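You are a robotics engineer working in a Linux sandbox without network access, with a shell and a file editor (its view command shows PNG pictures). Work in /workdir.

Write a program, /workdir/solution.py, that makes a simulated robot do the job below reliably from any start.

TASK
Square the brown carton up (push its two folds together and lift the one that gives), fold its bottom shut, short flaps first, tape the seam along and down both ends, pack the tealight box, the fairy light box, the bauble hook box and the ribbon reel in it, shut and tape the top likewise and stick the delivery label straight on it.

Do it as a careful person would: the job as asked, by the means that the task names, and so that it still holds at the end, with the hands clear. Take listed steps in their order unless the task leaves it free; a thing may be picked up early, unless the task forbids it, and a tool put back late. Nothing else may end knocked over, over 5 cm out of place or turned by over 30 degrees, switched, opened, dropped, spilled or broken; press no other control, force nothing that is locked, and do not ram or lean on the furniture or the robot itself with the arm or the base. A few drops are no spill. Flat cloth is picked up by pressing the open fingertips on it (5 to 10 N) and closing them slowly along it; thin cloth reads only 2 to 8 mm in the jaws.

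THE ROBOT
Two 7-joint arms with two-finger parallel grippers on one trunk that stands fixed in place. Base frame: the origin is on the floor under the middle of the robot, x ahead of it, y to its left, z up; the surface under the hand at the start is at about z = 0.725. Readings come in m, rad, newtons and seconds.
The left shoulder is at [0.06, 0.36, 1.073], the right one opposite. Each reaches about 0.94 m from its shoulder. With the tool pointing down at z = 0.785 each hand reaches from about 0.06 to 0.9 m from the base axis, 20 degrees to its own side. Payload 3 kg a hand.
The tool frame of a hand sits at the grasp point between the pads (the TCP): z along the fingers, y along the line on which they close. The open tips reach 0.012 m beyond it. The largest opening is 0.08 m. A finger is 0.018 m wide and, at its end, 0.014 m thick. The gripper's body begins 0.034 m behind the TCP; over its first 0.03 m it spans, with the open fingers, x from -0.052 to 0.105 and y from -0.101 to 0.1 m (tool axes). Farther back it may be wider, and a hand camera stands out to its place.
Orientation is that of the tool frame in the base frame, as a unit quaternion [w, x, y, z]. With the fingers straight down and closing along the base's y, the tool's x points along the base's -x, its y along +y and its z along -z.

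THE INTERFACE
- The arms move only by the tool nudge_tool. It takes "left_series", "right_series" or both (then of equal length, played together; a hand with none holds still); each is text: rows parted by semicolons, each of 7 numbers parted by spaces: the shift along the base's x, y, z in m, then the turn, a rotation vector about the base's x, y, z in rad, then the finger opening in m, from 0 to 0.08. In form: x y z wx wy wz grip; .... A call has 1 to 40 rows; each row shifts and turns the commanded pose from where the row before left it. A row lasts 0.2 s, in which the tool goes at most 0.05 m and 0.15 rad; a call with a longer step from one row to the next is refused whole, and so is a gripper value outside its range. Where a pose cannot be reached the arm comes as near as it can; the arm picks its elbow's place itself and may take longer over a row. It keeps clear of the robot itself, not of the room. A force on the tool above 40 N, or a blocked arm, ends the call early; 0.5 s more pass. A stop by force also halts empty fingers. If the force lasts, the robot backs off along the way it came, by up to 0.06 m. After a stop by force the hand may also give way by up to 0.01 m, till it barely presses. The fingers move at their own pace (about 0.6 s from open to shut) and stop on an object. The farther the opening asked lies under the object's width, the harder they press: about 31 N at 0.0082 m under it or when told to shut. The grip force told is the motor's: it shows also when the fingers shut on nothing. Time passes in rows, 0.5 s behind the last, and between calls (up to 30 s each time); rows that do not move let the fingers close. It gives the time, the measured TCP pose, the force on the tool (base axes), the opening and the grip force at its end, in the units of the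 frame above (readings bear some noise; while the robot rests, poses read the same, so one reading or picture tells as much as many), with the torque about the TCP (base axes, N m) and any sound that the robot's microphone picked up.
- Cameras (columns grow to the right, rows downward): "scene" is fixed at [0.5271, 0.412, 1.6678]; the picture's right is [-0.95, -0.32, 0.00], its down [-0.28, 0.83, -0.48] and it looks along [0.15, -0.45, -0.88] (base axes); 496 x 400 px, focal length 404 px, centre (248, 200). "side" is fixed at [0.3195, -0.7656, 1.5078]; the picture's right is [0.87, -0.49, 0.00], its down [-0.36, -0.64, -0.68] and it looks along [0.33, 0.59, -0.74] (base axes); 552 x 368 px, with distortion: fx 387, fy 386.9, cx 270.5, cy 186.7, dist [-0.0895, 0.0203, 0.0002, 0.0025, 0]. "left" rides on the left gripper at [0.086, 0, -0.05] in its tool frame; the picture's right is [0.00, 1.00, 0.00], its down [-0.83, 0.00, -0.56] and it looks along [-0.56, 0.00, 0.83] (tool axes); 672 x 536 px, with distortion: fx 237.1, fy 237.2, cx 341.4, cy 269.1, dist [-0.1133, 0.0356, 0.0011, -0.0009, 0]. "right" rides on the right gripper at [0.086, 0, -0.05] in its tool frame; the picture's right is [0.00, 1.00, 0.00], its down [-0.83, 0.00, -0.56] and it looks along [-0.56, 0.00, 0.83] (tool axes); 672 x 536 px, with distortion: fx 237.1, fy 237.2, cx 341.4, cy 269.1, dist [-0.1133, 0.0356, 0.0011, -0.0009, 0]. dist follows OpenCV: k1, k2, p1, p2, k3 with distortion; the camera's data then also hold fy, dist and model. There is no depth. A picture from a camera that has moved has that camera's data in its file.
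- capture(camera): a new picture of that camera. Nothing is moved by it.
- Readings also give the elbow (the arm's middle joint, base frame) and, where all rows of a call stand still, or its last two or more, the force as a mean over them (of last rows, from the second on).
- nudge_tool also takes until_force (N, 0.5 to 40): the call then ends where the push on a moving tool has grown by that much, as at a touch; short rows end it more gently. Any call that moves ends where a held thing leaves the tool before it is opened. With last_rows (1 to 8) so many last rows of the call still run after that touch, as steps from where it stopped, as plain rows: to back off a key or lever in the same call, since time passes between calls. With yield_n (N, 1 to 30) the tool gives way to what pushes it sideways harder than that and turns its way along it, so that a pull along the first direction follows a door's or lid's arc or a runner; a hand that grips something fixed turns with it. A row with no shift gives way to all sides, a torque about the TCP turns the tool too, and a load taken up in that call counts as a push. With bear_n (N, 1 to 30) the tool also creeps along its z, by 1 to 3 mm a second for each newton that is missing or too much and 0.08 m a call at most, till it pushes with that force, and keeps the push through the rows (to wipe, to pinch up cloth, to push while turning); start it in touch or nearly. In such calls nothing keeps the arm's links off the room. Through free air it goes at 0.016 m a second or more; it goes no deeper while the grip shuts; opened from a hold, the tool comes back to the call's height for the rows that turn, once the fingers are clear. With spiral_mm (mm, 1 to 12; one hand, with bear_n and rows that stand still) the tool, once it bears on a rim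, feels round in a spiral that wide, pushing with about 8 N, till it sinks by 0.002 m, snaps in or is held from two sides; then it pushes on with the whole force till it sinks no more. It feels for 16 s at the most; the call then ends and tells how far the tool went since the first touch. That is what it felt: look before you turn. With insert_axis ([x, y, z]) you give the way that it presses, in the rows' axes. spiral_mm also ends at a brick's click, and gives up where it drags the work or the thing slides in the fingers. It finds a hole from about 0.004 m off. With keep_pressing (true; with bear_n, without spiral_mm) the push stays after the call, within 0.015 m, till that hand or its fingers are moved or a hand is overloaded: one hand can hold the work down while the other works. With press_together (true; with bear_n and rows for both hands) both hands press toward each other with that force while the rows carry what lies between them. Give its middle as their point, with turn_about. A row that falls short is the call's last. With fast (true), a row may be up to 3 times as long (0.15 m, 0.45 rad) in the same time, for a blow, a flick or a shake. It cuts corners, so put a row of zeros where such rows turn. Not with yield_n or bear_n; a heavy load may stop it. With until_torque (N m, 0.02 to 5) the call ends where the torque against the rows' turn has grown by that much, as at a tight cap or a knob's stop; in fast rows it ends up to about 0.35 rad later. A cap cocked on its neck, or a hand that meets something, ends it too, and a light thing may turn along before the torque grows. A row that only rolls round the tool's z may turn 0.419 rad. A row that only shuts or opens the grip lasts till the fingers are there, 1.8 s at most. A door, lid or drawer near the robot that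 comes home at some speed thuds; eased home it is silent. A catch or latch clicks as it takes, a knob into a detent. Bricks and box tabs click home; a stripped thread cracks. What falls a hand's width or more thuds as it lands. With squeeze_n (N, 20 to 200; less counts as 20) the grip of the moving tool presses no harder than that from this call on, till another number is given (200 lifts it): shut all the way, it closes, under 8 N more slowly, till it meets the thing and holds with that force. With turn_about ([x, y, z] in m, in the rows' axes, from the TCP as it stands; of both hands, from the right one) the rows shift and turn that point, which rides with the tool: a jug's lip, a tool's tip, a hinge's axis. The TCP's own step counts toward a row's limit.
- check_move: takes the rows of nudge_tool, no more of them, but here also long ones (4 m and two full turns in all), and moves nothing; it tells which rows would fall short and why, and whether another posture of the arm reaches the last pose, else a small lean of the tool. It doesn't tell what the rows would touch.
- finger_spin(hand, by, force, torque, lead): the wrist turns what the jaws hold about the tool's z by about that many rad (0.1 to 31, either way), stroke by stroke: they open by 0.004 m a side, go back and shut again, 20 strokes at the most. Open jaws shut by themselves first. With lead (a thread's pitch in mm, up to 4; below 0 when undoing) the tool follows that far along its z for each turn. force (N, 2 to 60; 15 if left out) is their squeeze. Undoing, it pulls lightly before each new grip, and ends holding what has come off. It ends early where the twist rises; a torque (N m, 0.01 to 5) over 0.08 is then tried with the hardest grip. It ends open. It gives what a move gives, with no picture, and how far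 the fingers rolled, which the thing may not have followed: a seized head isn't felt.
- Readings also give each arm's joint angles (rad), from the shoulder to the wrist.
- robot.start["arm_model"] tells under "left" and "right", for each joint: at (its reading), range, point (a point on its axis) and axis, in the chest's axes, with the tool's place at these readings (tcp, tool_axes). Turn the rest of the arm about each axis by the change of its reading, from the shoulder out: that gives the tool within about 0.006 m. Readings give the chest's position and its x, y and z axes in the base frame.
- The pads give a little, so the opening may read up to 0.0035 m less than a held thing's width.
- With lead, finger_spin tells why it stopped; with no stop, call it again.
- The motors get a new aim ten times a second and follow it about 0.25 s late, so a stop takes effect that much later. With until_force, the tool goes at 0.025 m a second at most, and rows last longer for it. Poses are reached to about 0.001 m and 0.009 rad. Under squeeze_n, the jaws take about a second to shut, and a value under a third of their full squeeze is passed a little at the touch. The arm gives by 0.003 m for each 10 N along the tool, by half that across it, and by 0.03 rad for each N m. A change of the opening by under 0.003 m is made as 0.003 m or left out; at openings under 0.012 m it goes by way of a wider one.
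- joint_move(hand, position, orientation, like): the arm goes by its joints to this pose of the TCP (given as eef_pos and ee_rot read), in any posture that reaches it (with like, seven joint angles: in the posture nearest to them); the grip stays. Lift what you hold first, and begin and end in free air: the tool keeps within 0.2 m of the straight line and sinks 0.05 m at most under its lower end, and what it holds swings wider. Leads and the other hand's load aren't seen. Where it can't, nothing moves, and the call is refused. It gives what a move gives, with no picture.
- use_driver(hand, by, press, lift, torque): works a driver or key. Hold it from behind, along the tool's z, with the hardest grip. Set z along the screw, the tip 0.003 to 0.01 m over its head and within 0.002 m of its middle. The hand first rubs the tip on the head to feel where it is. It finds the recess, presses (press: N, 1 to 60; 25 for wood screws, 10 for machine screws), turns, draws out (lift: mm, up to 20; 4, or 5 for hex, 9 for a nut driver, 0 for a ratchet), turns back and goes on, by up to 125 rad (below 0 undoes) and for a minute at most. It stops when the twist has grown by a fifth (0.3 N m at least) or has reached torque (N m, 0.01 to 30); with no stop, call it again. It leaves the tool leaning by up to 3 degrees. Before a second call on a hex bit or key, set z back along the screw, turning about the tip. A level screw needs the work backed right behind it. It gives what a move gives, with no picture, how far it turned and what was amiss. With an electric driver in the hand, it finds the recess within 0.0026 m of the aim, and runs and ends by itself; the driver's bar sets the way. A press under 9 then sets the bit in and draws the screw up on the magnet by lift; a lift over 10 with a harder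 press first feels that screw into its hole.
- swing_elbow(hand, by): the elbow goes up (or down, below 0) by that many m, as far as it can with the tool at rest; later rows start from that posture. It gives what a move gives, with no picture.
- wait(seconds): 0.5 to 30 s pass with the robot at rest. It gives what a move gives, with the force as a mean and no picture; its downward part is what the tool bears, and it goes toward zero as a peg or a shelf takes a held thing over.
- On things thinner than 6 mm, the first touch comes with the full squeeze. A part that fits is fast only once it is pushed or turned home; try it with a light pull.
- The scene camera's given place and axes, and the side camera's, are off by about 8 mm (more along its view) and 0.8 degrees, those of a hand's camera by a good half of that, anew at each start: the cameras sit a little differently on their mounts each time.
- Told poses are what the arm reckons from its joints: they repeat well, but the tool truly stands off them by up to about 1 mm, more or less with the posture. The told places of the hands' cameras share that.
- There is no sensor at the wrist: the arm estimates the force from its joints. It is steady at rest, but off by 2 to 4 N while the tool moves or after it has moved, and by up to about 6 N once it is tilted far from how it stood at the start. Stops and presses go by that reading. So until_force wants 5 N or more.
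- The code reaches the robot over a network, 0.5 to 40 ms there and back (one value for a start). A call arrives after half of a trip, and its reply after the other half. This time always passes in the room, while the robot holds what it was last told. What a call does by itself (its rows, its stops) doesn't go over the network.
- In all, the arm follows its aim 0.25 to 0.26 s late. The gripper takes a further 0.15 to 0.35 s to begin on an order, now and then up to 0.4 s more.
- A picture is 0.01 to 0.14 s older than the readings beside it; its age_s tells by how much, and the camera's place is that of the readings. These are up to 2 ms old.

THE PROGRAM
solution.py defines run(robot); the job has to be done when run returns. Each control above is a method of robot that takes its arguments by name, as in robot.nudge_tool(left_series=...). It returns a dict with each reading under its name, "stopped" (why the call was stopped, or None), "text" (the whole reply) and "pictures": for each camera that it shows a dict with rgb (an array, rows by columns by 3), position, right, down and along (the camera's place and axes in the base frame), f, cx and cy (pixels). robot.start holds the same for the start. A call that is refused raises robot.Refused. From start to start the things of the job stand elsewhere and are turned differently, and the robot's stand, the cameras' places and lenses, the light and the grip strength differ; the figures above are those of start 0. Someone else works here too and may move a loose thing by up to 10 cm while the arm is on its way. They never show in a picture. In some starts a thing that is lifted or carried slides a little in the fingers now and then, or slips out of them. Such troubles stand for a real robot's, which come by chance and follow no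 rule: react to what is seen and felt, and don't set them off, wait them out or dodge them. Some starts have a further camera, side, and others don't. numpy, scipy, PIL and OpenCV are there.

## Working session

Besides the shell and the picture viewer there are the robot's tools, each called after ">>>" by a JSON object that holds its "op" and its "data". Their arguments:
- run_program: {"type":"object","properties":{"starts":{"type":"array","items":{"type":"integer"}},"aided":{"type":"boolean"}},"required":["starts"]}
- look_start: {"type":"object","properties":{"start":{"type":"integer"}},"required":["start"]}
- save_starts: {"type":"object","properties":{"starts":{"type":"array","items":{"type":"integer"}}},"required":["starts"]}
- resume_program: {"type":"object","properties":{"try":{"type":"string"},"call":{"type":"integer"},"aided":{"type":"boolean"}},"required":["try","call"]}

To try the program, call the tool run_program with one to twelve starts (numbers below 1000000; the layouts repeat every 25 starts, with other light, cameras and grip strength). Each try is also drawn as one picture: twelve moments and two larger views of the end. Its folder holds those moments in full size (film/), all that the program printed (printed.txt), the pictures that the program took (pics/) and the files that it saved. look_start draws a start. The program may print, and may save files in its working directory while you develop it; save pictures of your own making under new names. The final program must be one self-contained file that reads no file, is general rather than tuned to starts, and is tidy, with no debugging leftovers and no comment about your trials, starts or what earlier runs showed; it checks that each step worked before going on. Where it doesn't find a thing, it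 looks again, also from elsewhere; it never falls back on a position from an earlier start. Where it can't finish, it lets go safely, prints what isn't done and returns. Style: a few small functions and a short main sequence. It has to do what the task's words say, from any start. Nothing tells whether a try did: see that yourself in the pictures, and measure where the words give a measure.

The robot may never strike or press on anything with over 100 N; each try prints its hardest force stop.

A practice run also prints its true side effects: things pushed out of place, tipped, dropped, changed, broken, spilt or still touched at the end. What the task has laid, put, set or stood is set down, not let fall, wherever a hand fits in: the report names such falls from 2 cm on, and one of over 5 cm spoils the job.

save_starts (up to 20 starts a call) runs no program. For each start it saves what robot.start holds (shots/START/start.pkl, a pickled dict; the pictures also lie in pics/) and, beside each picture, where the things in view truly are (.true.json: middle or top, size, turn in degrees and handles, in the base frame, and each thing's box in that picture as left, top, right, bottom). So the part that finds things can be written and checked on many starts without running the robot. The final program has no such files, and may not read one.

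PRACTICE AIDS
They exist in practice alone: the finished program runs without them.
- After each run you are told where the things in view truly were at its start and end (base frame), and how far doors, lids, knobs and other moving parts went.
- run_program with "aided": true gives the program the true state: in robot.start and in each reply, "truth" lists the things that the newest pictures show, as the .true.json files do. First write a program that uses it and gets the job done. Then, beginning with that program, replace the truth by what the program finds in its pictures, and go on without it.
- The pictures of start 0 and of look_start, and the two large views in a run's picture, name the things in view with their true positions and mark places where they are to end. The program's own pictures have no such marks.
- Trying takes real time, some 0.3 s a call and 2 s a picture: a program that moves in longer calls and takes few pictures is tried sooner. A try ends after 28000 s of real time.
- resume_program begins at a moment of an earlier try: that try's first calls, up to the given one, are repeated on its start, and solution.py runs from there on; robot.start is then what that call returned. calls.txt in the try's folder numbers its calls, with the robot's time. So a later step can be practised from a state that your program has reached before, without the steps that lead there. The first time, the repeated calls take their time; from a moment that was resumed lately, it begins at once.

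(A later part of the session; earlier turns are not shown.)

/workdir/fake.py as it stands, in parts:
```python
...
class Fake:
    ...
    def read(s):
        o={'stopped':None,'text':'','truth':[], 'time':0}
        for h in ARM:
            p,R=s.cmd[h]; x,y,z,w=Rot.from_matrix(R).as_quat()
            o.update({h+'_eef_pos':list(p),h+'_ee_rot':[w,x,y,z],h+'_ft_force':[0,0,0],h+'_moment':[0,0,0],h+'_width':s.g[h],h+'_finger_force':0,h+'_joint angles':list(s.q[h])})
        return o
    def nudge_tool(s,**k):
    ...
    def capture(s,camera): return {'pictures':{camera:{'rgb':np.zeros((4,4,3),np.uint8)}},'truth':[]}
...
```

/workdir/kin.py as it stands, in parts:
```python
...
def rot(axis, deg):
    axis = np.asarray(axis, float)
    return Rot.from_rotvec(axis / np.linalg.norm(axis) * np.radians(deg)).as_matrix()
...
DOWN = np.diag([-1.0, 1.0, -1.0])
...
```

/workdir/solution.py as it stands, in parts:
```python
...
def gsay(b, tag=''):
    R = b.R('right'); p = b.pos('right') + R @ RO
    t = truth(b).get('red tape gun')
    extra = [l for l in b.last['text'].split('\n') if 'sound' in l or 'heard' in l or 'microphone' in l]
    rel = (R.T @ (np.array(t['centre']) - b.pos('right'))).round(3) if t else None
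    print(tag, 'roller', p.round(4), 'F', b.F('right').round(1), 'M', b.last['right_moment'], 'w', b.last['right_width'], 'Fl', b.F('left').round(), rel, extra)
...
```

View /workdir/v/a.png

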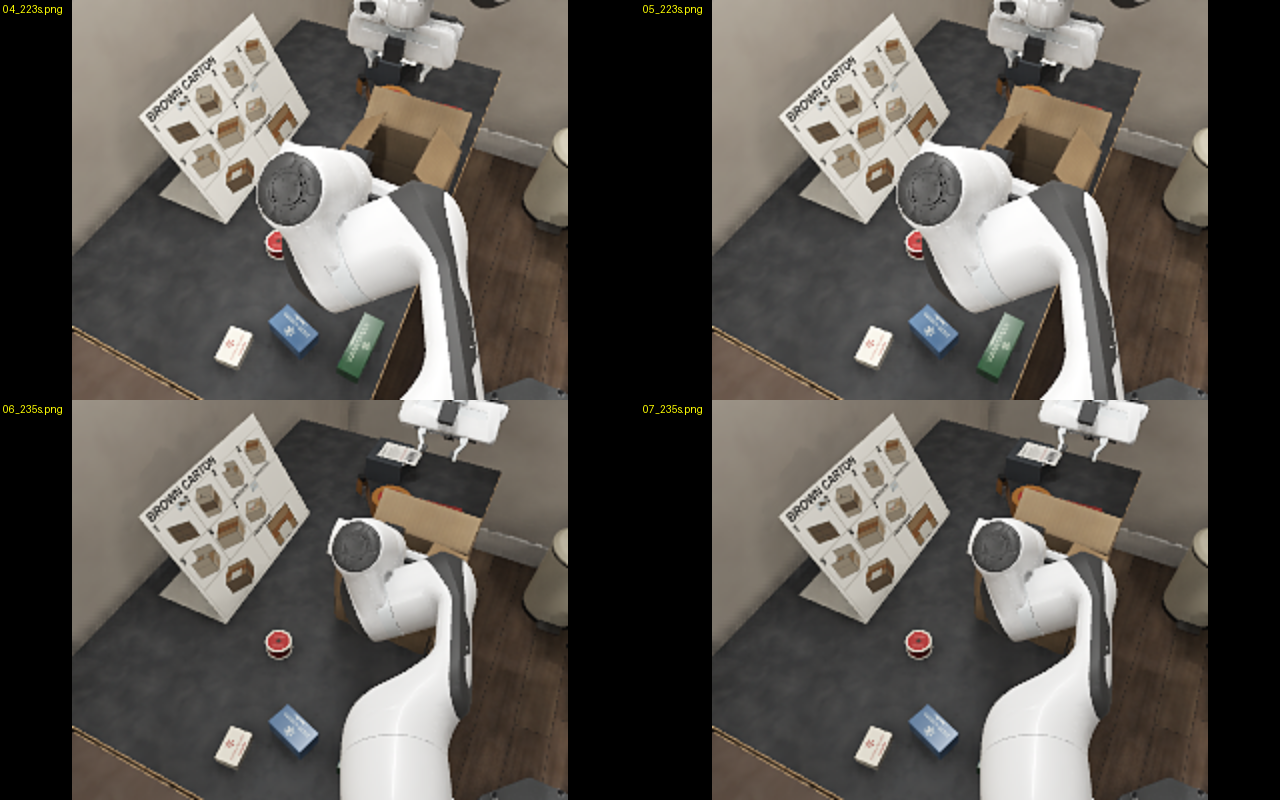

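```bash
cd /workdir; cat > /tmp/pk2.py <<'E'
import sys; sys.path.insert(0,'/workdir')
from kin import *
import itertools
def hand_boxes(g):
    return [((-0.02,-0.102,-0.06),(0.02,0.102,-0.034)),((-0.031,-0.102,-0.125),(0.031,0.102,-0.06)),((-0.052,-0.015,-0.08),(0,0.015,-0.045)),((0.068,-0.013,-0.075),(0.105,0.013,-0.04)),((0,-0.013,-0.085),(0.105,0.013,-0.06)),((-0.05,-0.05,-0.25),(0.05,0.05,-0.1))]
def grid(o,a,b):
    u,v=np.meshgrid(np.linspace(0,1,int(np.linalg.norm(a)/0.003)+2),np.linspace(0,1,int(np.linalg.norm(b)/0.003)+2))
    return np.array(o)+u.reshape(-1,1)*a+v.reshape(-1,1)*b
def carton(al,as_):
    P={}
    for s in (1,-1):
        P['LW%+d'%s]=grid((-.11,s*.075,.73),.22*X,.099*Z); P['SW%+d'%s]=grid((s*.11,-.075,.73),.15*Y,.095*Z)
        t=np.radians(al); P['LF%+d'%s]=grid((-.11,s*.075,.829),.22*X,.075*(s*Y*np.sin(t)+Z*np.cos(t)))
        t=np.radians(as_); P['SF%+d'%s]=grid((s*.11,-.075,.825),.15*Y,.075*(s*X*np.sin(t)+Z*np.cos(t)))
    return P
def clear(P,tip,R):
    p=tip-0.012*R[:,2]; o={}
    for n,Q in P.items():
        q=(Q-p)@R
        best=9
        for k,(lo,hi) in enumerate(hand_boxes(0)):
            d=np.maximum(np.array(lo)-q,q-np.array(hi)); s=np.linalg.norm(np.maximum(d,0),axis=1)+np.minimum(d.max(1),0)
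            if s.min()<best: best,kk=s.min(),k
        o[n+'/%d'%kk]=best
    return o
if __name__=='__main__':
  for al,as_ in ((50,35),(50,50),(65,50)):
    P=carton(al,as_)
    for z in (0.765,0.772):
      for x in (0.036,0.044):
        res=[]
        for lean,t,y in itertools.product((10,15,20,25,30,35),(12,16,20,24),np.arange(-0.05,0.011,0.005)):
            R=rot(Y,-t)@rot(Z,90)@rot(Y,lean)@DOWN
            c=clear({k:v[::3] for k,v in P.items()},np.array([x,y,z]),R); res.append((min(c.values()),lean,t,round(y,3),min(c,key=c.get)))
        res.sort(reverse=True)
        print(al,as_,z,x,[(round(r[0]*1000,1),)+tuple(r[1:]) for r in res[:2]], [(round(r[0]*1000,1),)+tuple(r[1:]) for r in res if r[1]==15 and r[2]<=20][:1])
E
python3 /tmp/pk2.py | sed 's/np.float64//g'
```

```text
50 35 0.765 0.036 [((0.1), 30, 24, (-0.035), 'LF+1/5'), ((-0.1), 35, 24, (-0.05), 'SF+1/0')] [((-1.4), 15, 20, (-0.0), 'LF-1/3')]
50 35 0.765 0.044 [((-0.6), 20, 24, (-0.01), 'LF-1/3'), ((-1.5), 25, 24, (-0.02), 'SF+1/0')] [((-2.9), 15, 20, (-0.0), 'SF+1/0')]
50 35 0.772 0.036 [((3.4), 30, 24, (-0.035), 'SF+1/0'), ((2.7), 20, 20, (-0.01), 'SF+1/0')] [((0.4), 15, 20, (-0.0), 'LF-1/3')]
50 35 0.772 0.044 [((2.0), 25, 24, (-0.025), 'SF+1/0'), ((1.9), 20, 24, (-0.01), 'LF-1/3')] [((-0.6), 15, 20, (-0.0), 'SF+1/0')]
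50 50 0.765 0.036 [((0.2), 35, 24, (-0.05), 'LF+1/5'), ((0.1), 30, 24, (-0.035), 'LF+1/5')] [((-1.4), 15, 20, (-0.0), 'LF-1/3')]
50 50 0.765 0.044 [((-0.6), 20, 24, (-0.01), 'LF-1/3'), ((-0.7), 30, 24, (-0.035), 'SF+1/0')] [((-1.7), 15, 20, (-0.0), 'LF-1/3')]
50 50 0.772 0.036 [((4.4), 35, 24, (-0.05), 'LW+1/5'), ((4.3), 20, 20, (-0.01), 'LF-1/3')] [((1.7), 15, 16, (-0.0), 'SF+1/0')]
50 50 0.772 0.044 [((3.4), 30, 24, (-0.035), 'LW+1/5'), ((2.8), 30, 24, (-0.04), 'LF-1/3')] [((0.5), 15, 20, (-0.0), 'LF-1/3')]
65 50 0.765 0.036 [((2.5), 30, 24, (-0.04), 'SF+1/0'), ((2.3), 30, 24, (-0.045), 'LF-1/3')] [((0.1), 15, 20, (-0.0), 'LF-1/3')]
65 50 0.765 0.044 [((1.3), 25, 24, (-0.03), 'SF+1/0'), ((0.8), 25, 24, (-0.025), 'SF+1/0')] [((-0.8), 15, 20, (-0.0), 'LF-1/3')]
65 50 0.772 0.036 [((7.7), 30, 24, (-0.045), 'SF+1/0'), ((7.5), 25, 24, (-0.03), 'LF-1/3')] [((3.8), 15, 20, (-0.0), 'LW+1/2')]
65 50 0.772 0.044 [((5.7), 25, 24, (-0.03), 'SF+1/0'), ((5.6), 25, 24, (-0.035), 'LF-1/3')] [((3.5), 15, 20, (-0.0), 'LW+1/2')]
```

```bash
cd /workdir; cat > /tmp/pk3.py <<'E'
import sys; sys.path.insert(0,'/tmp')
from pk2 import *
for al,as_ in ((52,38),(60,50)):
    P={k:v[::3] for k,v in carton(al,as_).items()}
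    for z,x,ys,ts in ((0.784,0.029,np.arange(-0.045,-0.014,0.005),(8,12,15,18,22)),(0.780,0.029,np.arange(-0.045,-0.014,0.005),(8,12,15,18,22)),(0.787,0,[-0.036,-0.03],(0,)),(0.783,0,[0.02,0.024,0.028],(0,))):
        res=[]
        for lean,t,y in itertools.product((0,3,6,10,15,20,25,30),ts,ys):
            R=rot(Y,-t)@rot(Z,90)@rot(Y,lean)@DOWN
            c=clear(P,np.array([x,y,z]),R); res.append((min(c.values()),lean,t,round(y,3),min(c,key=c.get)))
        res.sort(reverse=True)
        print(al,as_,z,x,[(round(r[0]*1000,1),)+tuple(r[1:]) for r in res[:3]],[(round(r[0]*1000,1),)+tuple(r[1:]) for r in res if r[2]==15][:2])
E
python3 /tmp/pk3.py | sed 's/np.float64//g'
cat > dev/e1.py <<'E'
def run(robot):
    r = robot.check_move(left_series='0.2 0 -0.2 0 0 0 0.08; 0.3 0 0 0 0 0 0.08; -0.3 0 0 0 0 2.5 0.08')
    print({k: v for k, v in r.items() if k != 'pictures'})
    r = robot.check_move(left_series='0.1 0 -0.1 0 0 0 0.08')
    print({k: v for k, v in r.items() if k != 'pictures'})
    r = robot.nudge_tool(left_series='0 0 0 0 0 0.4 0.08;' * 5 + '0 0 0 0 0 0.4 0.08')
    print({k: v for k, v in r.items() if k not in ('pictures', 'truth')})
E
cat dev/base.py dev/e1.py > solution.py
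```

```text
52 38 0.784 0.029 [((12.0), 20, 18, (-0.015), 'SF+1/0'), ((11.5), 25, 22, (-0.025), 'SW-1/1'), ((11.5), 30, 22, (-0.04), 'SW-1/1')] [((6.7), 20, 15, (-0.02), 'SF+1/0'), ((6.4), 20, 15, (-0.025), 'SF+1/0')]
52 38 0.78 0.029 [((10.0), 30, 22, (-0.04), 'SW-1/1'), ((10.0), 25, 22, (-0.025), 'LW+1/5'), ((9.3), 20, 18, (-0.015), 'LF-1/3')] [((4.4), 20, 15, (-0.025), 'SF+1/0'), ((4.4), 20, 15, (-0.015), 'SF+1/0')]
52 38 0.787 0 [((8.0), 30, 0, -0.03, 'SW+1/0'), ((8.0), 30, 0, -0.036, 'SW+1/0'), ((8.0), 25, 0, -0.03, 'SW+1/0')] []
52 38 0.783 0 [((4.7), 3, 0, 0.02, 'LF-1/3'), ((4.1), 3, 0, 0.024, 'LF+1/2'), ((3.5), 0, 0, 0.028, 'LF-1/3')] []
60 50 0.784 0.029 [((14.6), 20, 18, (-0.02), 'LF-1/3'), ((14.6), 20, 18, (-0.015), 'LW+1/2'), ((13.6), 25, 18, (-0.03), 'SF+1/0')] [((10.8), 20, 15, (-0.02), 'SF+1/0'), ((10.7), 20, 15, (-0.03), 'SF+1/0')]
60 50 0.78 0.029 [((13.3), 20, 18, (-0.015), 'LW+1/2'), ((11.3), 20, 18, (-0.02), 'LF-1/3'), ((10.4), 25, 18, (-0.035), 'SF+1/0')] [((8.1), 20, 15, (-0.025), 'SF+1/0'), ((7.9), 20, 15, (-0.015), 'SF+1/0')]
60 50 0.787 0 [((8.2), 15, 0, -0.03, 'SW+1/0'), ((8.0), 30, 0, -0.03, 'SW+1/0'), ((8.0), 30, 0, -0.036, 'SW+1/0')] []
60 50 0.783 0 [((6.3), 3, 0, 0.02, 'LF-1/3'), ((5.3), 3, 0, 0.024, 'LF+1/2'), ((4.3), 0, 0, 0.028, 'LF-1/3')] []
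```

>>> {"op": "run_program", "data": {"starts": [18], "aided": true}}

```text
start 18: the program ran to its end; ended at 3 s after 3 calls; force stops 0; side effects: none; picture: runs/040_start18/film.png
truly, at the start (base frame, m): brown carton middle [0.701, -0.12, 0.727], turned -90.0 degrees; tealight box middle [0.569, 0.19, 0.743], turned 88.0 degrees; brown carton inside top [0.656, -0.12, 0.803], turned -90.0 degrees; fairy light box middle [0.695, 0.219, 0.745], turned -19.0 degrees; bauble hook box middle [0.781, 0.293, 0.737], turned -85.0 degrees; ribbon reel middle [0.818, 0.058, 0.74], turned 21.0 degrees; delivery label middle [0.801, -0.645, 0.8], turned -90.0 degrees; brown carton back bottom flap middle [0.612, -0.27, 0.736], turned to 0.0 degrees (shut 90.0, open 0.0); brown carton front bottom flap middle [0.612, -0.12, 0.727], turned to 0.0 degrees (shut 90.0, open 0.0); brown carton left bottom flap middle [0.616, -0.085, 0.733], turned to 0.0 degrees (shut 90.0, open 0.0); brown carton back wall middle [0.701, -0.27, 0.736], turned to 178.0 degrees (shut 90.0, open 0.0); brown carton left wall middle [0.701, -0.085, 0.733], turned to 2.0 degrees (shut 90.0, open 0.0); brown carton back top flap middle [0.79, -0.27, 0.736], turned to 0.0 degrees (shut 90.0, open 0.0); brown carton front top flap middle [0.79, -0.12, 0.727], turned to 0.0 degrees (shut 90.0, open 0.0); brown carton left top flap middle [0.786, -0.085, 0.733], turned to 0.0 degrees (shut 90.0, open 0.0)
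truly, at the end (base frame, m): brown carton middle [0.701, -0.12, 0.727], turned -90.0 degrees; tealight box middle [0.569, 0.19, 0.743], turned 88.0 degrees; brown carton inside top [0.656, -0.12, 0.803], turned -90.0 degrees; fairy light box middle [0.695, 0.219, 0.745], turned -19.0 degrees; bauble hook box middle [0.781, 0.293, 0.737], turned -85.0 degrees; ribbon reel middle [0.818, 0.058, 0.74], turned 21.0 degrees; delivery label middle [0.801, -0.645, 0.8], turned -90.0 degrees; brown carton back bottom flap middle [0.612, -0.27, 0.736], turned to 0.0 degrees (shut 90.0, open 0.0); brown carton front bottom flap middle [0.612, -0.12, 0.727], turned to 0.0 degrees (shut 90.0, open 0.0); brown carton left bottom flap middle [0.616, -0.085, 0.733], turned to 0.0 degrees (shut 90.0, open 0.0); brown carton back wall middle [0.701, -0.27, 0.736], turned to 178.0 degrees (shut 90.0, open 0.0); brown carton left wall middle [0.701, -0.085, 0.733], turned to 2.0 degrees (shut 90.0, open 0.0); brown carton back top flap middle [0.79, -0.27, 0.736], turned to 0.0 degrees (shut 90.0, open 0.0); brown carton front top flap middle [0.79, -0.12, 0.727], turned to 0.0 degrees (shut 90.0, open 0.0); brown carton left top flap middle [0.786, -0.085, 0.733], turned to 0.0 degrees (shut 90.0, open 0.0)
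truly, parts that move: brown carton back bottom flap turns from 90 (shut) to 0 (open) degrees: 0 at the start, 0 to 0 on the way, 0 at the end; brown carton front bottom flap turns from 90 (shut) to 0 (open) degrees: 0 at the start, 0 to 0 on the way, 0 at the end; brown carton left bottom flap turns from 90 (shut) to 0 (open) degrees: 0 at the start, 0 to 0 on the way, 0 at the end; brown carton back wall turns from 90 (shut) to 0 (open) degrees: 178 at the start, 178 to 178 on the way, 178 at the end; brown carton left wall turns from 90 (shut) to 0 (open) degrees: 2 at the start, 2 to 2 on the way, 2 at the end; brown carton back top flap turns from 90 (shut) to 0 (open) degrees: 0 at the start, 0 to 0 on the way, 0 at the end; brown carton front top flap turns from 90 (shut) to 0 (open) degrees: 0 at the start, 0 to 0 on the way, 0 at the end; brown carton left top flap turns from 90 (shut) to 0 (open) degrees: 0 at the start, 0 to 0 on the way, 0 at the end
_open': [90.0, 0.0]}, {'name': 'brown carton left wall', 'centre': [0.701, -0.085, 0.733], 'moves': 'turns', 'axis': [-1.0, 0.0, 0.0], 'pivot': [0.701, -0.16, 0.734], 'now': 2.0, 'shut_open': [90.0, 0.0]}, {'name': 'brown carton back top flap', 'centre': [0.79, -0.27, 0.736], 'handles': [[0.82, -0.27, 0.736]], 'moves': 'turns', 'axis': [0.0, 1.0, 0.0], 'pivot': [0.752, -0.27, 0.736], 'now': 0.0, 'shut_open': [90.0, 0.0]}, {'name': 'brown carton front top flap', 'centre': [0.79, -0.12, 0.727], 'handles': [[0.82, -0.12, 0.727]], 'moves': 'turns', 'axis': [0.0, -1.0, 0.0], 'pivot': [0.752, -0.12, 0.727], 'now': 0.0, 'shut_open': [90.0, 0.0]}, {'name': 'brown carton left top flap', 'centre': [0.786, -0.085, 0.733], 'handles': [[0.816, -0.085, 0.733]], 'moves': 'turns', 'axis': [0.0, 1.0, -0.03], 'pivot': [0.748, -0.085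, 0.733], 'now': 0.0, 'shut_open': [90.0, 0.0]}]}
{'stopped': None, 'text': "time: 3.3\nleft_eef_pos: [0.4764, 0.211, 1.0649]\nleft_ee_rot: [0.002, 0.932, -0.363, 0.0]\nleft_ft_force: [1.8, 1.1, -0.1]\nleft_moment: [-0.08, 0.07, -0.26]\nleft_width: 0.08\nleft_finger_force: 0.1\nleft_joint angles: [-1.047, -0.949, 1.148, 2.351, 0.855, 1.4, 2.072]\nleft_elbow: [0.0068, 0.117, 1.285]\nright_eef_pos: [0.5355, -0.216, 1.0672]\nright_ee_rot: [0.0, 0.0, 1.0, 0.0]\nright_ft_force: [-1.0, 0.1, 0.7]\nright_moment: [-0.02, -0.05, -0.12]\nright_width: 0.08\nright_finger_force: 0.1\nright_joint angles: [0.199, -0.147, 0.093, 2.246, 0.016, 1.04, 0.281]\nright_elbow: [0.0929, -0.346, 1.3978]\nleft joints allow a turn about the tool's z of: [6.283, -0.175]\nchest position: [0.0001, 0.0, 1.073]\nchest axes: [[1.0, 0.0, 0.0], [0.0, 1.0, 0.0], [0.0, 0.0, 1.0]]", 'time': 3.3, 'left_eef_pos': [0.4764, 0.211, 1.0649], 'left_ee_rot': [0.002, 0.932, -0.363, 0.0], 'left_ft_force': [1.8, 1.1, -0.1], 'left_moment': [-0.08, 0.07, -0.26], 'left_width': 0.08, 'left_finger_force': 0.1, 'left_joint angles': [-1.047, -0.949, 1.148, 2.351, 0.855, 1.4, 2.072], 'left_elbow': [0.0068, 0.117, 1.285], 'right_eef_pos': [0.5355, -0.216, 1.0672], 'right_ee_rot': [0.0, 0.0, 1.0, 0.0], 'right_ft_force': [-1.0, 0.1, 0.7], 'right_moment': [-0.02, -0.05, -0.12], 'right_width': 0.08, 'right_finger_force': 0.1, 'right_joint angles': [0.199, -0.147, 0.093, 2.246, 0.016, 1.04, 0.281], 'right_elbow': [0.0929, -0.346, 1.3978], "left joints allow a turn about the tool's z of": [6.283, -0.175], 'chest position': [0.0001, 0.0, 1.073], 'chest axes': [[1.0, 0.0, 0.0], [0.0, 1.0, 0.0], [0.0, 0.0, 1.0]]}
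```

```bash
cd /workdir; cut -c1-1300 runs/040_start18/printed.txt | head -2; python3 -c "
s=open('runs/040_start18/printed.txt').read().split('\n')
for l in s[:2]:
    d=eval(l); print(d.keys()); print(d['text'])"
```

```text
{'stopped': None, 'text': 'left hand would fall short: row 2, 3 (row 2: the arm is stretched; short by 0.123 m and 0.0 rad; another posture of the arm reaches the last pose)', 'left hand would fall short': 'row 2, 3 (row 2: the arm is stretched; short by 0.123 m and 0.0 rad; another posture of the arm reaches the last pose)', 'truth': [{'name': 'brown carton', 'centre': [0.701, -0.12, 0.727], 'size': [0.22, 0.101, 0.004], 'yaw': -90.0, 'tilt': 0, 'foot_top_z': [0.725, 0.728]}, {'name': 'tealight box', 'centre': [0.569, 0.19, 0.743], 'size': [0.118, 0.042, 0.036], 'yaw': 88.0, 'tilt': 0, 'foot_top_z': [0.725, 0.761]}, {'name': 'brown carton inside', 'top': [0.656, -0.12, 0.803], 'size': [0.208, 0.138], 'yaw': -90.0}, {'name': 'fairy light box', 'centre': [0.695, 0.219, 0.745], 'size': [0.085, 0.05, 0.04], 'yaw': -19.0, 'tilt': 0, 'foot_top_z': [0.725, 0.765]}, {'name': 'bauble hook box', 'centre': [0.781, 0.293, 0.737], 'size': [0.065, 0.045, 0.025], 'yaw': -85.0, 'tilt': 0, 'foot_top_z': [0.725, 0.75]}, {'name': 'ribbon reel', 'centre': [0.818, 0.058, 0.74], 'size': [0.056, 0.056, 0.03], 'yaw': 21.0, 'tilt': 0, 'foot_top_z': [0.725, 0.755]}, {'name': 'delivery label', 'centre': [0.801, -0.645, 0.8], 'size': [0.076, 0.114, 0.0], 'yaw': -90.0, 'tilt': 0, 'foot_top_z': [0.799, 0.801
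{'stopped': None, 'text': 'every row is in reach', 'every row is in reach': '', 'truth': [{'name': 'brown carton', 'centre': [0.701, -0.12, 0.727], 'size': [0.22, 0.101, 0.004], 'yaw': -90.0, 'tilt': 0, 'foot_top_z': [0.725, 0.728]}, {'name': 'tealight box', 'centre': [0.569, 0.19, 0.743], 'size': [0.118, 0.042, 0.036], 'yaw': 88.0, 'tilt': 0, 'foot_top_z': [0.725, 0.761]}, {'name': 'brown carton inside', 'top': [0.656, -0.12, 0.803], 'size': [0.208, 0.138], 'yaw': -90.0}, {'name': 'fairy light box', 'centre': [0.695, 0.219, 0.745], 'size': [0.085, 0.05, 0.04], 'yaw': -19.0, 'tilt': 0, 'foot_top_z': [0.725, 0.765]}, {'name': 'bauble hook box', 'centre': [0.781, 0.293, 0.737], 'size': [0.065, 0.045, 0.025], 'yaw': -85.0, 'tilt': 0, 'foot_top_z': [0.725, 0.75]}, {'name': 'ribbon reel', 'centre': [0.818, 0.058, 0.74], 'size': [0.056, 0.056, 0.03], 'yaw': 21.0, 'tilt': 0, 'foot_top_z': [0.725, 0.755]}, {'name': 'delivery label', 'centre': [0.801, -0.645, 0.8], 'size': [0.076, 0.114, 0.0], 'yaw': -90.0, 'tilt': 0, 'foot_top_z': [0.799, 0.801]}, {'name': 'brown carton back bottom flap', 'centre': [0.612, -0.27, 0.736], 'handles': [[0.582, -0.306, 0.736]], 'moves': 'turns', 'axis': [0.0, -1.0, 0.0], 'pivot': [0.65, -0.27, 0.736], 'now': 0.0, 'shut_open': [90.0, 0.0]}, {'name': 'brown ca
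dict_keys(['stopped', 'text', 'left hand would fall short', 'truth'])
left hand would fall short: row 2, 3 (row 2: the arm is stretched; short by 0.123 m and 0.0 rad; another posture of the arm reaches the last pose)
dict_keys(['stopped', 'text', 'every row is in reach', 'truth'])
every row is in reach
```

```bash
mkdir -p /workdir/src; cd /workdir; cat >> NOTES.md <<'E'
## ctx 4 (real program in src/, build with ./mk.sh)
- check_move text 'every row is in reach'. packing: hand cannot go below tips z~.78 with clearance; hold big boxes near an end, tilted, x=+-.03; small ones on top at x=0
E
cat > src/1_core.py <<'E'
"""Square a flat carton up, tape its bottom, pack four goods in it, tape its top and label it.

Lengths are in metres and angles in degrees. A spot is (x, y, yaw) on the table; the steps give their
poses in the frame of the spot at which the hand cameras have just seen the thing.
"""
import itertools
from collections import namedtuple

import cv2
import numpy as np
from scipy.spatial.transform import Rotation

X, Y, Z = np.eye(3)
DOWN = np.diag([-1.0, 1.0, -1.0])
SIDE = {'left': 1, 'right': -1}
TABLE = 0.725
TIP = 0.012                      # fingertips beyond the grasp point
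FINGER = 0.009                   # half the width of a finger
SHOULDER = np.array([0.06, 0.36, 1.073])
WORK = np.array([0.635, -0.14, -6.0])    # where both hands reach all round the carton

Pose = namedtuple('Pose', 'p R grip')


class Trouble(Exception):
    """A move or a step did not go as planned."""


# ---------------------------------------------------------------- geometry

def vec(*values):
    return np.array(values, float)


def sin(angle):
    return np.sin(np.radians(angle))


def cos(angle):
    return np.cos(np.radians(angle))


def rot(axis, angle):
    return cv2.Rodrigues(np.radians(angle) * np.asarray(axis, float))[0]


def wrap(angle, period=360):
    return (angle + period / 2) % period - period / 2


def aim(yaw, lean=0, toward=0):
    """Fingers down and turned by yaw, the wrist leaning toward the given compass direction."""
    return rot(rot(Z, toward) @ Y, lean) @ rot(Z, yaw) @ DOWN


def tip(point, R, grip=None):
    """The pose that has its fingertips at the point."""
    return Pose(np.asarray(point, float) - TIP * R[:, 2], R, grip)


def shifted(pose, by, grip=None):
    return Pose(pose.p + by, pose.R, pose.grip if grip is None else grip)


def at(spot, points):
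    """Points given in the frame of a spot, in the base frame."""
    return np.asarray(points) @ rot(Z, spot[2]).T + vec(spot[0], spot[1], 0)


def seen_from(spot, points):
    """Points given in the base frame, in the frame of a spot."""
    return (np.asarray(points) - vec(spot[0], spot[1], 0)) @ rot(Z, spot[2])


def placed(spot, pose):
    return Pose(at(spot, pose.p), rot(Z, spot[2]) @ pose.R, pose.grip)


def apart(spot, other):
    """How far two spots differ, a turn counting as its arc at 0.1 m."""
    return np.hypot(*(spot[:2] - other[:2])) + 0.1 * abs(np.radians(wrap(spot[2] - other[2])))


def swing_and_twist(hand, R):
    """Split an orientation into a lean from straight down and a roll within the wrist's range."""
    axis = np.cross(-Z, R[:, 2])
    lean = np.degrees(np.arctan2(np.linalg.norm(axis), -R[2, 2]))
    swing = axis * lean / max(np.linalg.norm(axis), 1e-9)
    rest = rot(swing, -1) @ R @ DOWN
    middle = SIDE[hand] * (-60 + 0.75 * lean)
    return np.r_[swing, middle + wrap(np.degrees(np.arctan2(rest[1, 0], rest[0, 0])) - middle)]


def between(hand, start, end, count):
    """Evenly spaced poses from start to end that never roll the wrist past its stop."""
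    first, last = swing_and_twist(hand, start.R), swing_and_twist(hand, end.R)
    for share in np.linspace(0, 1, count + 1)[1:]:
        turn = first + share * (last - first)
        yield Pose(start.p + share * (end.p - start.p), rot(turn[:3], 1) @ aim(turn[3]), end.grip)


# ---------------------------------------------------------------- moving

class Arms:
    """Plays lists of poses on one arm or on both together."""

    def __init__(self, robot):
        self.robot = robot
        self.readings = robot.start
        self.heard = ''
        self.goal = {hand: self.pose(hand)._replace(grip=0.08) for hand in SIDE}

    def pose(self, hand):
        w, x, y, z = self.readings[hand + '_ee_rot']
        return Pose(np.array(self.readings[hand + '_eef_pos']), Rotation.from_quat([x, y, z, w]).as_matrix(), None)

    def force(self, hand):
        return np.array(self.readings[hand + '_ft_force'])

    def width(self, hand):
        return self.readings[hand + '_width']

    def note(self, reply):
        self.readings = reply
        self.heard += ' '.join(line for line in reply['text'].split('\n') if 'heard' in line)

    def wait(self, seconds):
        self.note(self.robot.wait(seconds=seconds))

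    def paths(self, ways, step, turn):
        """Cut the ways into rows of the same number, each path starting at the present goal."""
        paths = {hand: [self.goal[hand]] for hand in ways}
        for ends in itertools.zip_longest(*ways.values()):
            legs, count = {}, 1
            for hand, end in zip(ways, ends):
                start = paths[hand][-1]
                end = start if end is None else end._replace(grip=start.grip if end.grip is None else end.grip)
                change = swing_and_twist(hand, end.R) - swing_and_twist(hand, start.R)
                angle = np.linalg.norm(change[:3]) + abs(change[3])
                count = max(count, np.linalg.norm(end.p - start.p) / step, angle / turn)
                legs[hand] = (start, end)
            for hand, leg in legs.items():
                paths[hand] += between(hand, *leg, int(np.ceil(count - 1e-6)))
        return paths

    @staticmethod
    def series(paths):
        def row(a, b):
            turn = Rotation.from_matrix(b.R @ a.R.T).as_rotvec()
            return ' '.join(f'{value:.6f}' for value in (*(b.p - a.p), *turn, np.clip(b.grip, 0, 0.08)))
        return {hand + '_series': '; '.join(map(row, path, path[1:])) for hand, path in paths.items()}

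    def move(self, spot=(0, 0, 0), left=(), right=(), step=0.045, turn=8, **options):
        """Follow the poses, given in the frame of the spot. Returns whether a touch ended the move."""
        ways = {hand: [placed(spot, pose) for pose in way] for hand, way in zip(SIDE, (left, right)) if way}
        paths = self.paths(ways, step, turn)
        for first in range(0, len(next(iter(paths.values()))) - 1, 40):
            part = {hand: path[first:first + 41] for hand, path in paths.items()}
            self.note(self.robot.nudge_tool(**self.series(part), **options))
            reply = self.readings
            fault = reply['stopped'] or next((l for l in reply['text'].split('\n') if 'out of reach' in l), None)
            for hand, path in part.items():
                strayed = fault or 'bear_n' in options
                self.goal[hand] = self.pose(hand)._replace(grip=path[-1].grip) if strayed else path[-1]
            if fault and 'until_force' in options and 'as much as was asked' in fault:
                return True
            if fault:
                raise Trouble(fault)
        return False

    def shift(self, hand, by, grip=None, **options):
        return self.move(**{hand: [shifted(self.goal[hand], by, grip)]}, **options)

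    def grip(self, hand, opening, **options):
        self.shift(hand, 0 * Z, opening, **options)

    def route(self, hand, end, height):
        """Up to the height, across, and down to the end."""
        start = self.goal[hand]
        return [shifted(start, max(0, height - start.p[2]) * Z), shifted(end, max(0, height - end.p[2]) * Z), end]

    def travel(self, spot=(0, 0, 0), height=1.06, turn=8, **ends):
        self.move(turn=turn, **{hand: self.route(hand, placed(spot, end), height) for hand, end in ends.items()})

    def reaches(self, hand, way):
        paths = self.paths({hand: way}, step=0.25, turn=30)
        return 'every row is in reach' in self.robot.check_move(**self.series(paths))['text']


E
cat > src/2_shapes.py <<'E'
# ---------------------------------------------------------------- shapes
# A shape is a list of prisms, and a prism is an array of its two end polygons.

CARD = 0.0035
LENGTH, WIDTH, HEIGHT, FLAP = 0.22, 0.15, 0.102, 0.0755     # from crease to crease
STEP = 0.004                     # the short flaps' creases lie this much nearer to the middle
FOLD = (LENGTH + WIDTH) / 2      # from the middle of the flat carton to either fold
GOODS = {'tealight box': (0.118, 0.042, 0.036), 'fairy light box': (0.085, 0.05, 0.04),
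         'ribbon reel': (0.056, 0.056, 0.03), 'bauble hook box': (0.065, 0.045, 0.025)}
LABEL = (0.114, 0.076)
FEEDER = TABLE + 0.075
HANDLE = vec(-0.05, -0.017, TABLE + 0.029)                  # where the tape gun is gripped
ROLLER = vec(0.1388, -0.0512, TABLE + 0.029)
ROLLER_RADIUS = 0.012

# The squared carton turns about its cross axis by quarters; each stance has its own middle height.
ON_END, BOTTOM_UP, ON_OTHER_END, UPRIGHT = range(4)
MIDDLE = TABLE + vec(LENGTH / 2 + CARD, HEIGHT / 2 + FLAP, LENGTH / 2 + CARD, (HEIGHT + CARD) / 2)
OUTWARD = (-X, X, Y, -Y)         # near, far, left and right wall

# The hand as boxes in the tool frame: body, cable block, camera, camera stalk and wrist.
HAND = [((-0.02, -0.102, -0.06), (0.02, 0.102, -0.034)), ((-0.031, -0.102, -0.125), (0.031, 0.102, -0.06)),
        ((-0.052, -0.015, -0.08), (0, 0.015, -0.045)), ((0.068, -0.013, -0.075), (0.105, 0.013, -0.04)),
        ((0, -0.013, -0.085), (0.105, 0.013, -0.06)), ((-0.055, -0.055, -0.3), (0.055, 0.055, -0.1))]


def slab(corner, a, b, c):
    ring = corner + np.array([0 * a, a, a + b, b])
    return np.array([ring, ring + c])


def block(x, y, z):
    """A box between the given limits."""
    return slab(vec(x[0], y[0], z[0]), (x[1] - x[0]) * X, (y[1] - y[0]) * Y, (z[1] - z[0]) * Z)


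def drum(x, y, radius, z):
    angles = np.arange(0, 360, 18)
    return np.array([np.c_[x + radius * cos(angles), y + radius * sin(angles), 0 * angles + level] for level in z])


def flat_shape():
    long, short = HEIGHT / 2 + FLAP, HEIGHT / 2 + FLAP - STEP
    return [block((-long, long), (FOLD - LENGTH, FOLD), (TABLE, TABLE + CARD)),
            block((-long, long), (-FOLD, LENGTH - FOLD), (TABLE + 0.009, TABLE + 0.0125)),
            block((-short, short), (-FOLD, FOLD), (TABLE + 0.003, TABLE + 0.0085))]


def carton_shape(stance, shear, top, bottom):
    """The squared carton, given its flaps' angles as they lie round the end that is (or will next be) up."""
    shape = []
    for out, *angles in zip(OUTWARD, top, bottom):
        is_long = abs(out[1])
        along = np.cross(Z, out) * (LENGTH if is_long else WIDTH)
        corner = out * (WIDTH if is_long else LENGTH) / 2 - along / 2
        half = HEIGHT / 2 - (0 if is_long else STEP)
        shape.append(slab(corner - half * Z, along, 2 * half * Z, CARD * out))
        for up, angle in zip((Z, -Z), angles):
            flap, face = up * cos(angle) - out * sin(angle), out * cos(angle) + up * sin(angle)
            shape.append(slab(corner + half * up + CARD / 2 * (out - face), along, FLAP * flap, CARD * face))
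    skew = np.array([[cos(shear), 0, 0], [sin(shear), 1, 0], [0, 0, 1]])
    turn = rot(Y, -90) if stance in (ON_END, ON_OTHER_END) else np.eye(3)
    middle = MIDDLE[stance] if turn[2, 2] > 0.5 else TABLE + CARD + LENGTH / 2 * cos(shear)
    return [prism @ (turn @ skew).T + middle * Z for prism in shape]


def good_shape(name):
    length, width, height = GOODS[name]
    if length == width:
        return [drum(0, 0, width / 2, (TABLE, TABLE + height))]
    return [block((-length / 2, length / 2), (-width / 2, width / 2), (TABLE, TABLE + height))]


def gun_shape():
    return [block((-0.153, -0.03), (-0.028, -0.006), (TABLE + 0.014, TABLE + 0.044)),
            drum(0.0344, 0.0084, 0.0528, (TABLE + 0.005, TABLE + 0.053)),
            block((0.07, 0.151), (-0.063, -0.01), (TABLE, TABLE + 0.058))]


def label_shape():
    return [block((-LABEL[0] / 2, LABEL[0] / 2), (-LABEL[1] / 2, LABEL[1] / 2), (FEEDER - 0.0002, FEEDER))]


def cloud(shape, spacing=0.012):
    """Points all over the shape's side faces and its two ends."""
    points = []
    for prism in shape:
        axis = prism.mean(axis=1, keepdims=True).repeat(prism.shape[1], axis=1)
        for inner, outer in ((prism[0], prism[1]), (axis[0], prism[0]), (axis[1], prism[1])):
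            for a, b, c, d in zip(inner, outer, np.roll(inner, 1, 0), np.roll(outer, 1, 0)):
                u = np.linspace(0, 1, 2 + int(np.linalg.norm(b - a) / spacing))[:, None, None]
                v = np.linspace(0, 1, 2 + int(np.linalg.norm(d - b) / spacing))[None, :, None]
                points.append(((a + u * (b - a)) * (1 - v) + (c + u * (d - c)) * v).reshape(-1, 3))
    return np.unique(np.concatenate(points).round(3), axis=0)


def gap(points, boxes):
    """The least distance from the points to the boxes; negative where one is inside."""
    beyond = [np.maximum(low - points, points - high) for low, high in np.array(boxes)]
    return min((np.linalg.norm(np.maximum(d, 0), axis=1) + np.minimum(d.max(axis=1), 0)).min() for d in beyond)


def hand_gap(pose, points):
    outer = pose.grip / 2 + 0.014
    fingers = [((-FINGER, -outer, -0.01), (FINGER, outer, TIP)), ((-0.011, -outer - 0.012, -0.034), (0.011, outer + 0.012, -0.01))]
    return gap((points - pose.p) @ pose.R, HAND + fingers)


E
cat > src/3_truth.py <<'E'
# ---------------------------------------------------------------- seeing (truth-backed, dev only)
import pickle


class Bench:
    """The arms and what is known about the things on the table."""

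    def __init__(self, robot):
        self.robot, self.arms = robot, Arms(robot)
        self.spot = {}
        self.stance, self.shear = None, 0.0
        self.flaps, self.under = np.zeros(4), np.zeros(4)
        self.count = 0

    def shape(self, name):
        if name == 'carton':
            return flat_shape() if self.stance is None else carton_shape(self.stance, self.shear, self.flaps, self.under)
        return good_shape(name) if name in GOODS else gun_shape() if name == 'tape gun' else label_shape()

    def points(self, *but):
        return np.concatenate([at(spot, cloud(self.shape(name))) for name, spot in self.spot.items() if name not in but])

    def truth(self, hands, tag=''):
        T, pics = {}, {}
        for cam in (*hands, 'scene'):
            reply = self.robot.capture(camera=cam)
            t = reply.get('truth') or []
            T.update({x['name']: x for x in t})
            pics[cam] = dict(reply['pictures'][cam])
        self.count += 1
        pickle.dump({'pics': pics, 'truth': T, 'tag': tag, 'stance': self.stance, 'goal': {h: tuple(g) for h, g in self.arms.goal.items()},
                     'under': self.under, 'flaps': self.flaps, 'readings': {k: v for k, v in self.arms.readings.items() if k.startswith(('left_', 'right_'))}},
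                    open(f"look{self.count:03d}_{tag.replace(' ', '_')}.pkl", 'wb'))
        self.T = T
        return T

    def survey(self):
        for k, (x, y, z, yaw, lean) in enumerate(((0.56, 0.2, 1.06, 0, 0), (0.62, 0.12, 1.0, -70, 0), (0.55, 0.1, 0.98, 50, 10))):
            self.arms.move(left=[Pose(vec(x, y, z), aim(yaw, lean, 180), 0.08)], right=[Pose(vec(x, -y - 0.24, z), aim(-yaw, lean, 180), 0.08)])
            T = self.truth(SIDE, 'survey')
            for name in ('carton', 'tape gun', 'label', *GOODS):
                self.read(name, T)

    def read(self, name, T):
        if name != 'carton':
            t = T.get({'tape gun': 'red tape gun', 'label': 'delivery label'}.get(name, name))
            if t: self.spot[name] = vec(*t['centre'][:2], t['yaw'] + (90 if name == 'label' else 0))
            return
        W = {n: T.get('brown carton ' + n) for n in ('left wall', 'back wall', 'right wall')}
        if self.stance is None:
            t = W['back wall']
            if t:
                yaw = T['brown carton']['yaw'] + 90 if 'brown carton' in T else np.degrees(np.arctan2(-t['axis'][1], -t['axis'][0]))
                self.spot[name] = vec(*(np.array(t['centre']) + rot(Z, yaw) @ vec(0, 0.075, 0))[:2], yaw)
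            return
        f, b = T.get('brown carton'), W['back wall']
        if f and b:
            c = (np.array(f['centre']) + b['centre']) / 2
            d = np.array(f['centre']) - b['centre']
            yaw = wrap(np.degrees(np.arctan2(d[1], d[0])), 90)
            self.shear = 0
            if self.stance in (BOTTOM_UP, UPRIGHT): yaw = wrap(f['yaw'], 90)
            self.spot[name] = vec(c[0], c[1], yaw)
            print('   carton', self.stance, c.round(4), round(yaw, 1), 'theta', 180 - b['now'], 'tilt', f['tilt'], self.flap_text(T))
        else:
            print('   carton not listed', bool(f), bool(b))

    def flap_text(self, T):
        return ' '.join(f"{n.split()[2][0]}{n.split()[3][0]}={t['now']:.0f}" for n, t in sorted(T.items()) if 'flap' in n and abs(t['now']) > 1)

    def look(self, name, *hands):
        """Find the thing again with these hands' cameras; returns its spot."""
        self.read(name, self.truth(hands, name))
        return self.spot[name]


E
cat > src/4_steps.py <<'E'
# ---------------------------------------------------------------- common moves

def park(bench, *hands):
    bench.arms.travel(**{hand: Pose(vec(0.52, -0.08 + 0.36 * SIDE[hand], 1.08), DOWN, 0.08) for hand in hands})


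def approach(bench, name, height=1.06, **hover):
    """Bring the hands to poses near the thing and look, until it is seen to have stayed where it was."""
    for _ in range(4):
        spot = bench.spot[name]
        bench.arms.travel(spot, height, **hover)
        if apart(spot, bench.look(name, *hover)) < 0.012:
            return bench.spot[name]
        height = 0
    raise Trouble(f'the {name} keeps moving')


def inspect_carton(bench):
    """Look at the squared carton from both sides."""
    level = MIDDLE[bench.stance] + 0.23
    return approach(bench, 'carton', **{hand: tip((-0.02, 0.21 * s, level), aim(-90 * s, 12, 90 * s), 0.08)
                                        for hand, s in SIDE.items()})


def both(pose_of, *args):
    """Mirrored ways for the two hands, from a function of the side and each of the values."""
    return {hand: [pose_of(s, *values) for values in zip(*args)] for hand, s in SIDE.items()}


# ---------------------------------------------------------------- squaring the carton

def room_to_open(spot, others):
    """How much room the flat carton and the hands at its folds have at a spot."""
    zones = [((-0.128, -FOLD, 0), (0.128, FOLD, 2)), ((-0.105, -FOLD - 0.045, 0), (0.105, FOLD + 0.035, 2)),
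             ((-0.02, -FOLD - 0.085, 0), (0.02, FOLD + 0.04, 2))]
    return gap(seen_from(spot, others), zones)


def make_room(bench):
    """Slide the flat carton, under the fingertips, to where both its folds are free."""
    arms = bench.arms
    for _ in range(4):
        others = bench.points('carton')
        spots = [WORK * (1, 1, 0) + offset for offset in itertools.product((0.005, 0.025), np.arange(-0.08, 0.1, 0.01), range(-12, 13, 4))]
        goal = max(spots, key=lambda spot: min(room_to_open(spot, others), 0.03) - 0.05 * apart(spot, WORK))
        if apart(bench.spot['carton'], goal) < 0.04 and room_to_open(bench.spot['carton'], others) > min(room_to_open(goal, others), 0.02) - 0.01:
            return
        spot = approach(bench, 'carton', 0.95, right=tip((0, 0, TABLE + 0.2), DOWN, 0.08))
        arms.move(spot, right=[tip((0, 0, TABLE + 0.02), DOWN)])
        arms.shift('right', -0.02 * Z, until_force=6)
        arms.move(spot + 1.08 * (goal - spot), right=[Pose(arms.goal['right'].p * Z, DOWN, None)], step=0.01, turn=2, bear_n=6)
        arms.shift('right', 0.22 * Z)
        print('   drag goal', goal.round(3), 'room', round(room_to_open(goal, others), 3), 'got', bench.look('carton', 'right').round(3))


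def on_folds(opening, rise, left_lean, right_lean, slide, lift, squeeze):
    """A finger edge of each hand in the groove of a fold, for a carton opened and tipped by these angles."""
    hinge = vec(0, FOLD - LENGTH + slide, TABLE + CARD + lift)
    left = hinge + LENGTH * vec(0, cos(rise), sin(rise)) + 0.0016 * max(0, cos(opening)) * Z
    right = hinge + WIDTH * vec(0, -cos(opening - rise), sin(opening - rise))
    right -= vec(0, 0.001 * sin(opening), 0.0025 * max(0, cos(opening)))
    inward = squeeze * (right - left) / np.linalg.norm(right - left)
    poses = []
    for point, R in ((left + inward, aim(90, left_lean, 90)), (right - inward, aim(-90, right_lean, -90))):
        poses.append(tip(point - FINGER * R[:, 0], R, 0.05))
    return poses


def follow_folds(arms, keys, first_spot, last_spot=None, step=0.01):
    keys = np.array(keys, float)
    shares = np.linspace(0, 1, 5 * len(keys) - 4)[1:]
    ways = []
    for share in shares:
        key = [np.interp(share, np.linspace(0, 1, len(keys)), column) for column in keys.T]
        spot = first_spot if last_spot is None else first_spot + share * (last_spot - first_spot)
        ways.append([placed(spot, pose) for pose in on_folds(*key)])
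    arms.move(left=[left for left, _ in ways], right=[right for _, right in ways], step=step, turn=3)


def open_up(bench):
    """Push the folds together, lift the one that gives, bend the corners past square and stand the carton on end."""
    arms = bench.arms
    left, right = on_folds(2, 0, 15, 15, 0, 0, -0.007)
    spot = approach(bench, 'carton', 0.95, left=shifted(left, 0.13 * Z), right=shifted(right, 0.13 * Z))
    arms.move(spot, left=[shifted(left, 0.02 * Z), left], right=[shifted(right, 0.02 * Z), right])
    for opening, squeeze in ((2, 0.006), (6, 0.006), (6, 0.012), (10, 0.009), (15, 0.005)):
        left, right = on_folds(opening, 0, 15, 15, 0, 0, squeeze)
        arms.move(spot, left=[left], right=[right], step=0.003)
        print('   open', opening, arms.force('left'), arms.force('right'))
    raised, bent = (35, 0, 15, 15, 0, 0.045, 0.002), (135, 43, 80, 32, -0.04, 0.008, 0.002)
    follow_folds(arms, [(15, 0, 15, 15, 0, 0, 0.005), (35, 0, 15, 15, 0, 0.008, 0.002), raised], spot)
    goal = vec(*at(WORK, 0.0365 * Y)[:2], WORK[2])
    follow_folds(arms, [raised, (55, 0, 37, 15, -0.02, 0.045, 0.002), (85, 14, 55, 21, -0.04, 0.03, 0.002),
                        (110, 25, 73, 25, -0.04, 0.015, 0.002), bent], spot, goal)
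    arms.wait(20)
    print('   bent', arms.force('left'), arms.force('right'))
    follow_folds(arms, [bent, (115, 62, 45, 48, 0, 0.008, 0.002), (100, 74, 25, 58, 0.03, 0.003, 0.002),
                        (90, 78, 15, 58, 0.04, 0.0005, 0.002), (84, 76, 15, 56, 0.04, 0.0005, 0.002)], goal)
    left, right = arms.goal['left'], arms.goal['right']
    arms.move(left=[shifted(left, vec(0, 0.02, 0.03))], right=[shifted(right, vec(0, -0.025, 0.02))], step=0.01)
    arms.move(left=[shifted(left, vec(0, 0.08, 0.06))], right=[shifted(right, vec(0, -0.06, 0.13))])
    bench.stance, bench.spot['carton'] = ON_END, WORK.copy()
    inspect_carton(bench)


# For each stance: the hands' roll at the start, the grip from the carton's middle, and the wrists' lean.
ROLLS = {ON_END: (-90, vec(0, 0, 0.046), 0), BOTTOM_UP: (-35, vec(-0.046, 0, 0), 0),
         ON_OTHER_END: (-90, vec(-0.033, 0, 0.046), 18)}


def roll_over(bench):
    """Take the carton by its long walls between both hands, turn it by a quarter and set it down."""
    arms = bench.arms
    start, offset, lean = ROLLS[bench.stance]

    def clasp(side, point, turned, spare):
        reach = WIDTH / 2 + CARD + FINGER * sin(lean) + spare
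        return tip(point + side * reach * Y, rot(Y, start + turned) @ aim(90 * side, 90 - lean, 90 * side), 0.06)

    first = MIDDLE[bench.stance] * Z + offset
    last = MIDDLE[bench.stance + 1] * Z + rot(Y, 90) @ offset
    spot = approach(bench, 'carton', **{hand: clasp(s, first + 0.06 * Z, 0, 0.08) for hand, s in SIDE.items()})
    arms.move(spot, **both(clasp, [first], [0], [0.025]))
    arms.move(spot, **both(clasp, [first], [0], [-0.0035]), step=0.005)
    print('   clasp', arms.force('left'), arms.force('right'))
    if arms.force('left')[1] - arms.force('right')[1] < 4:
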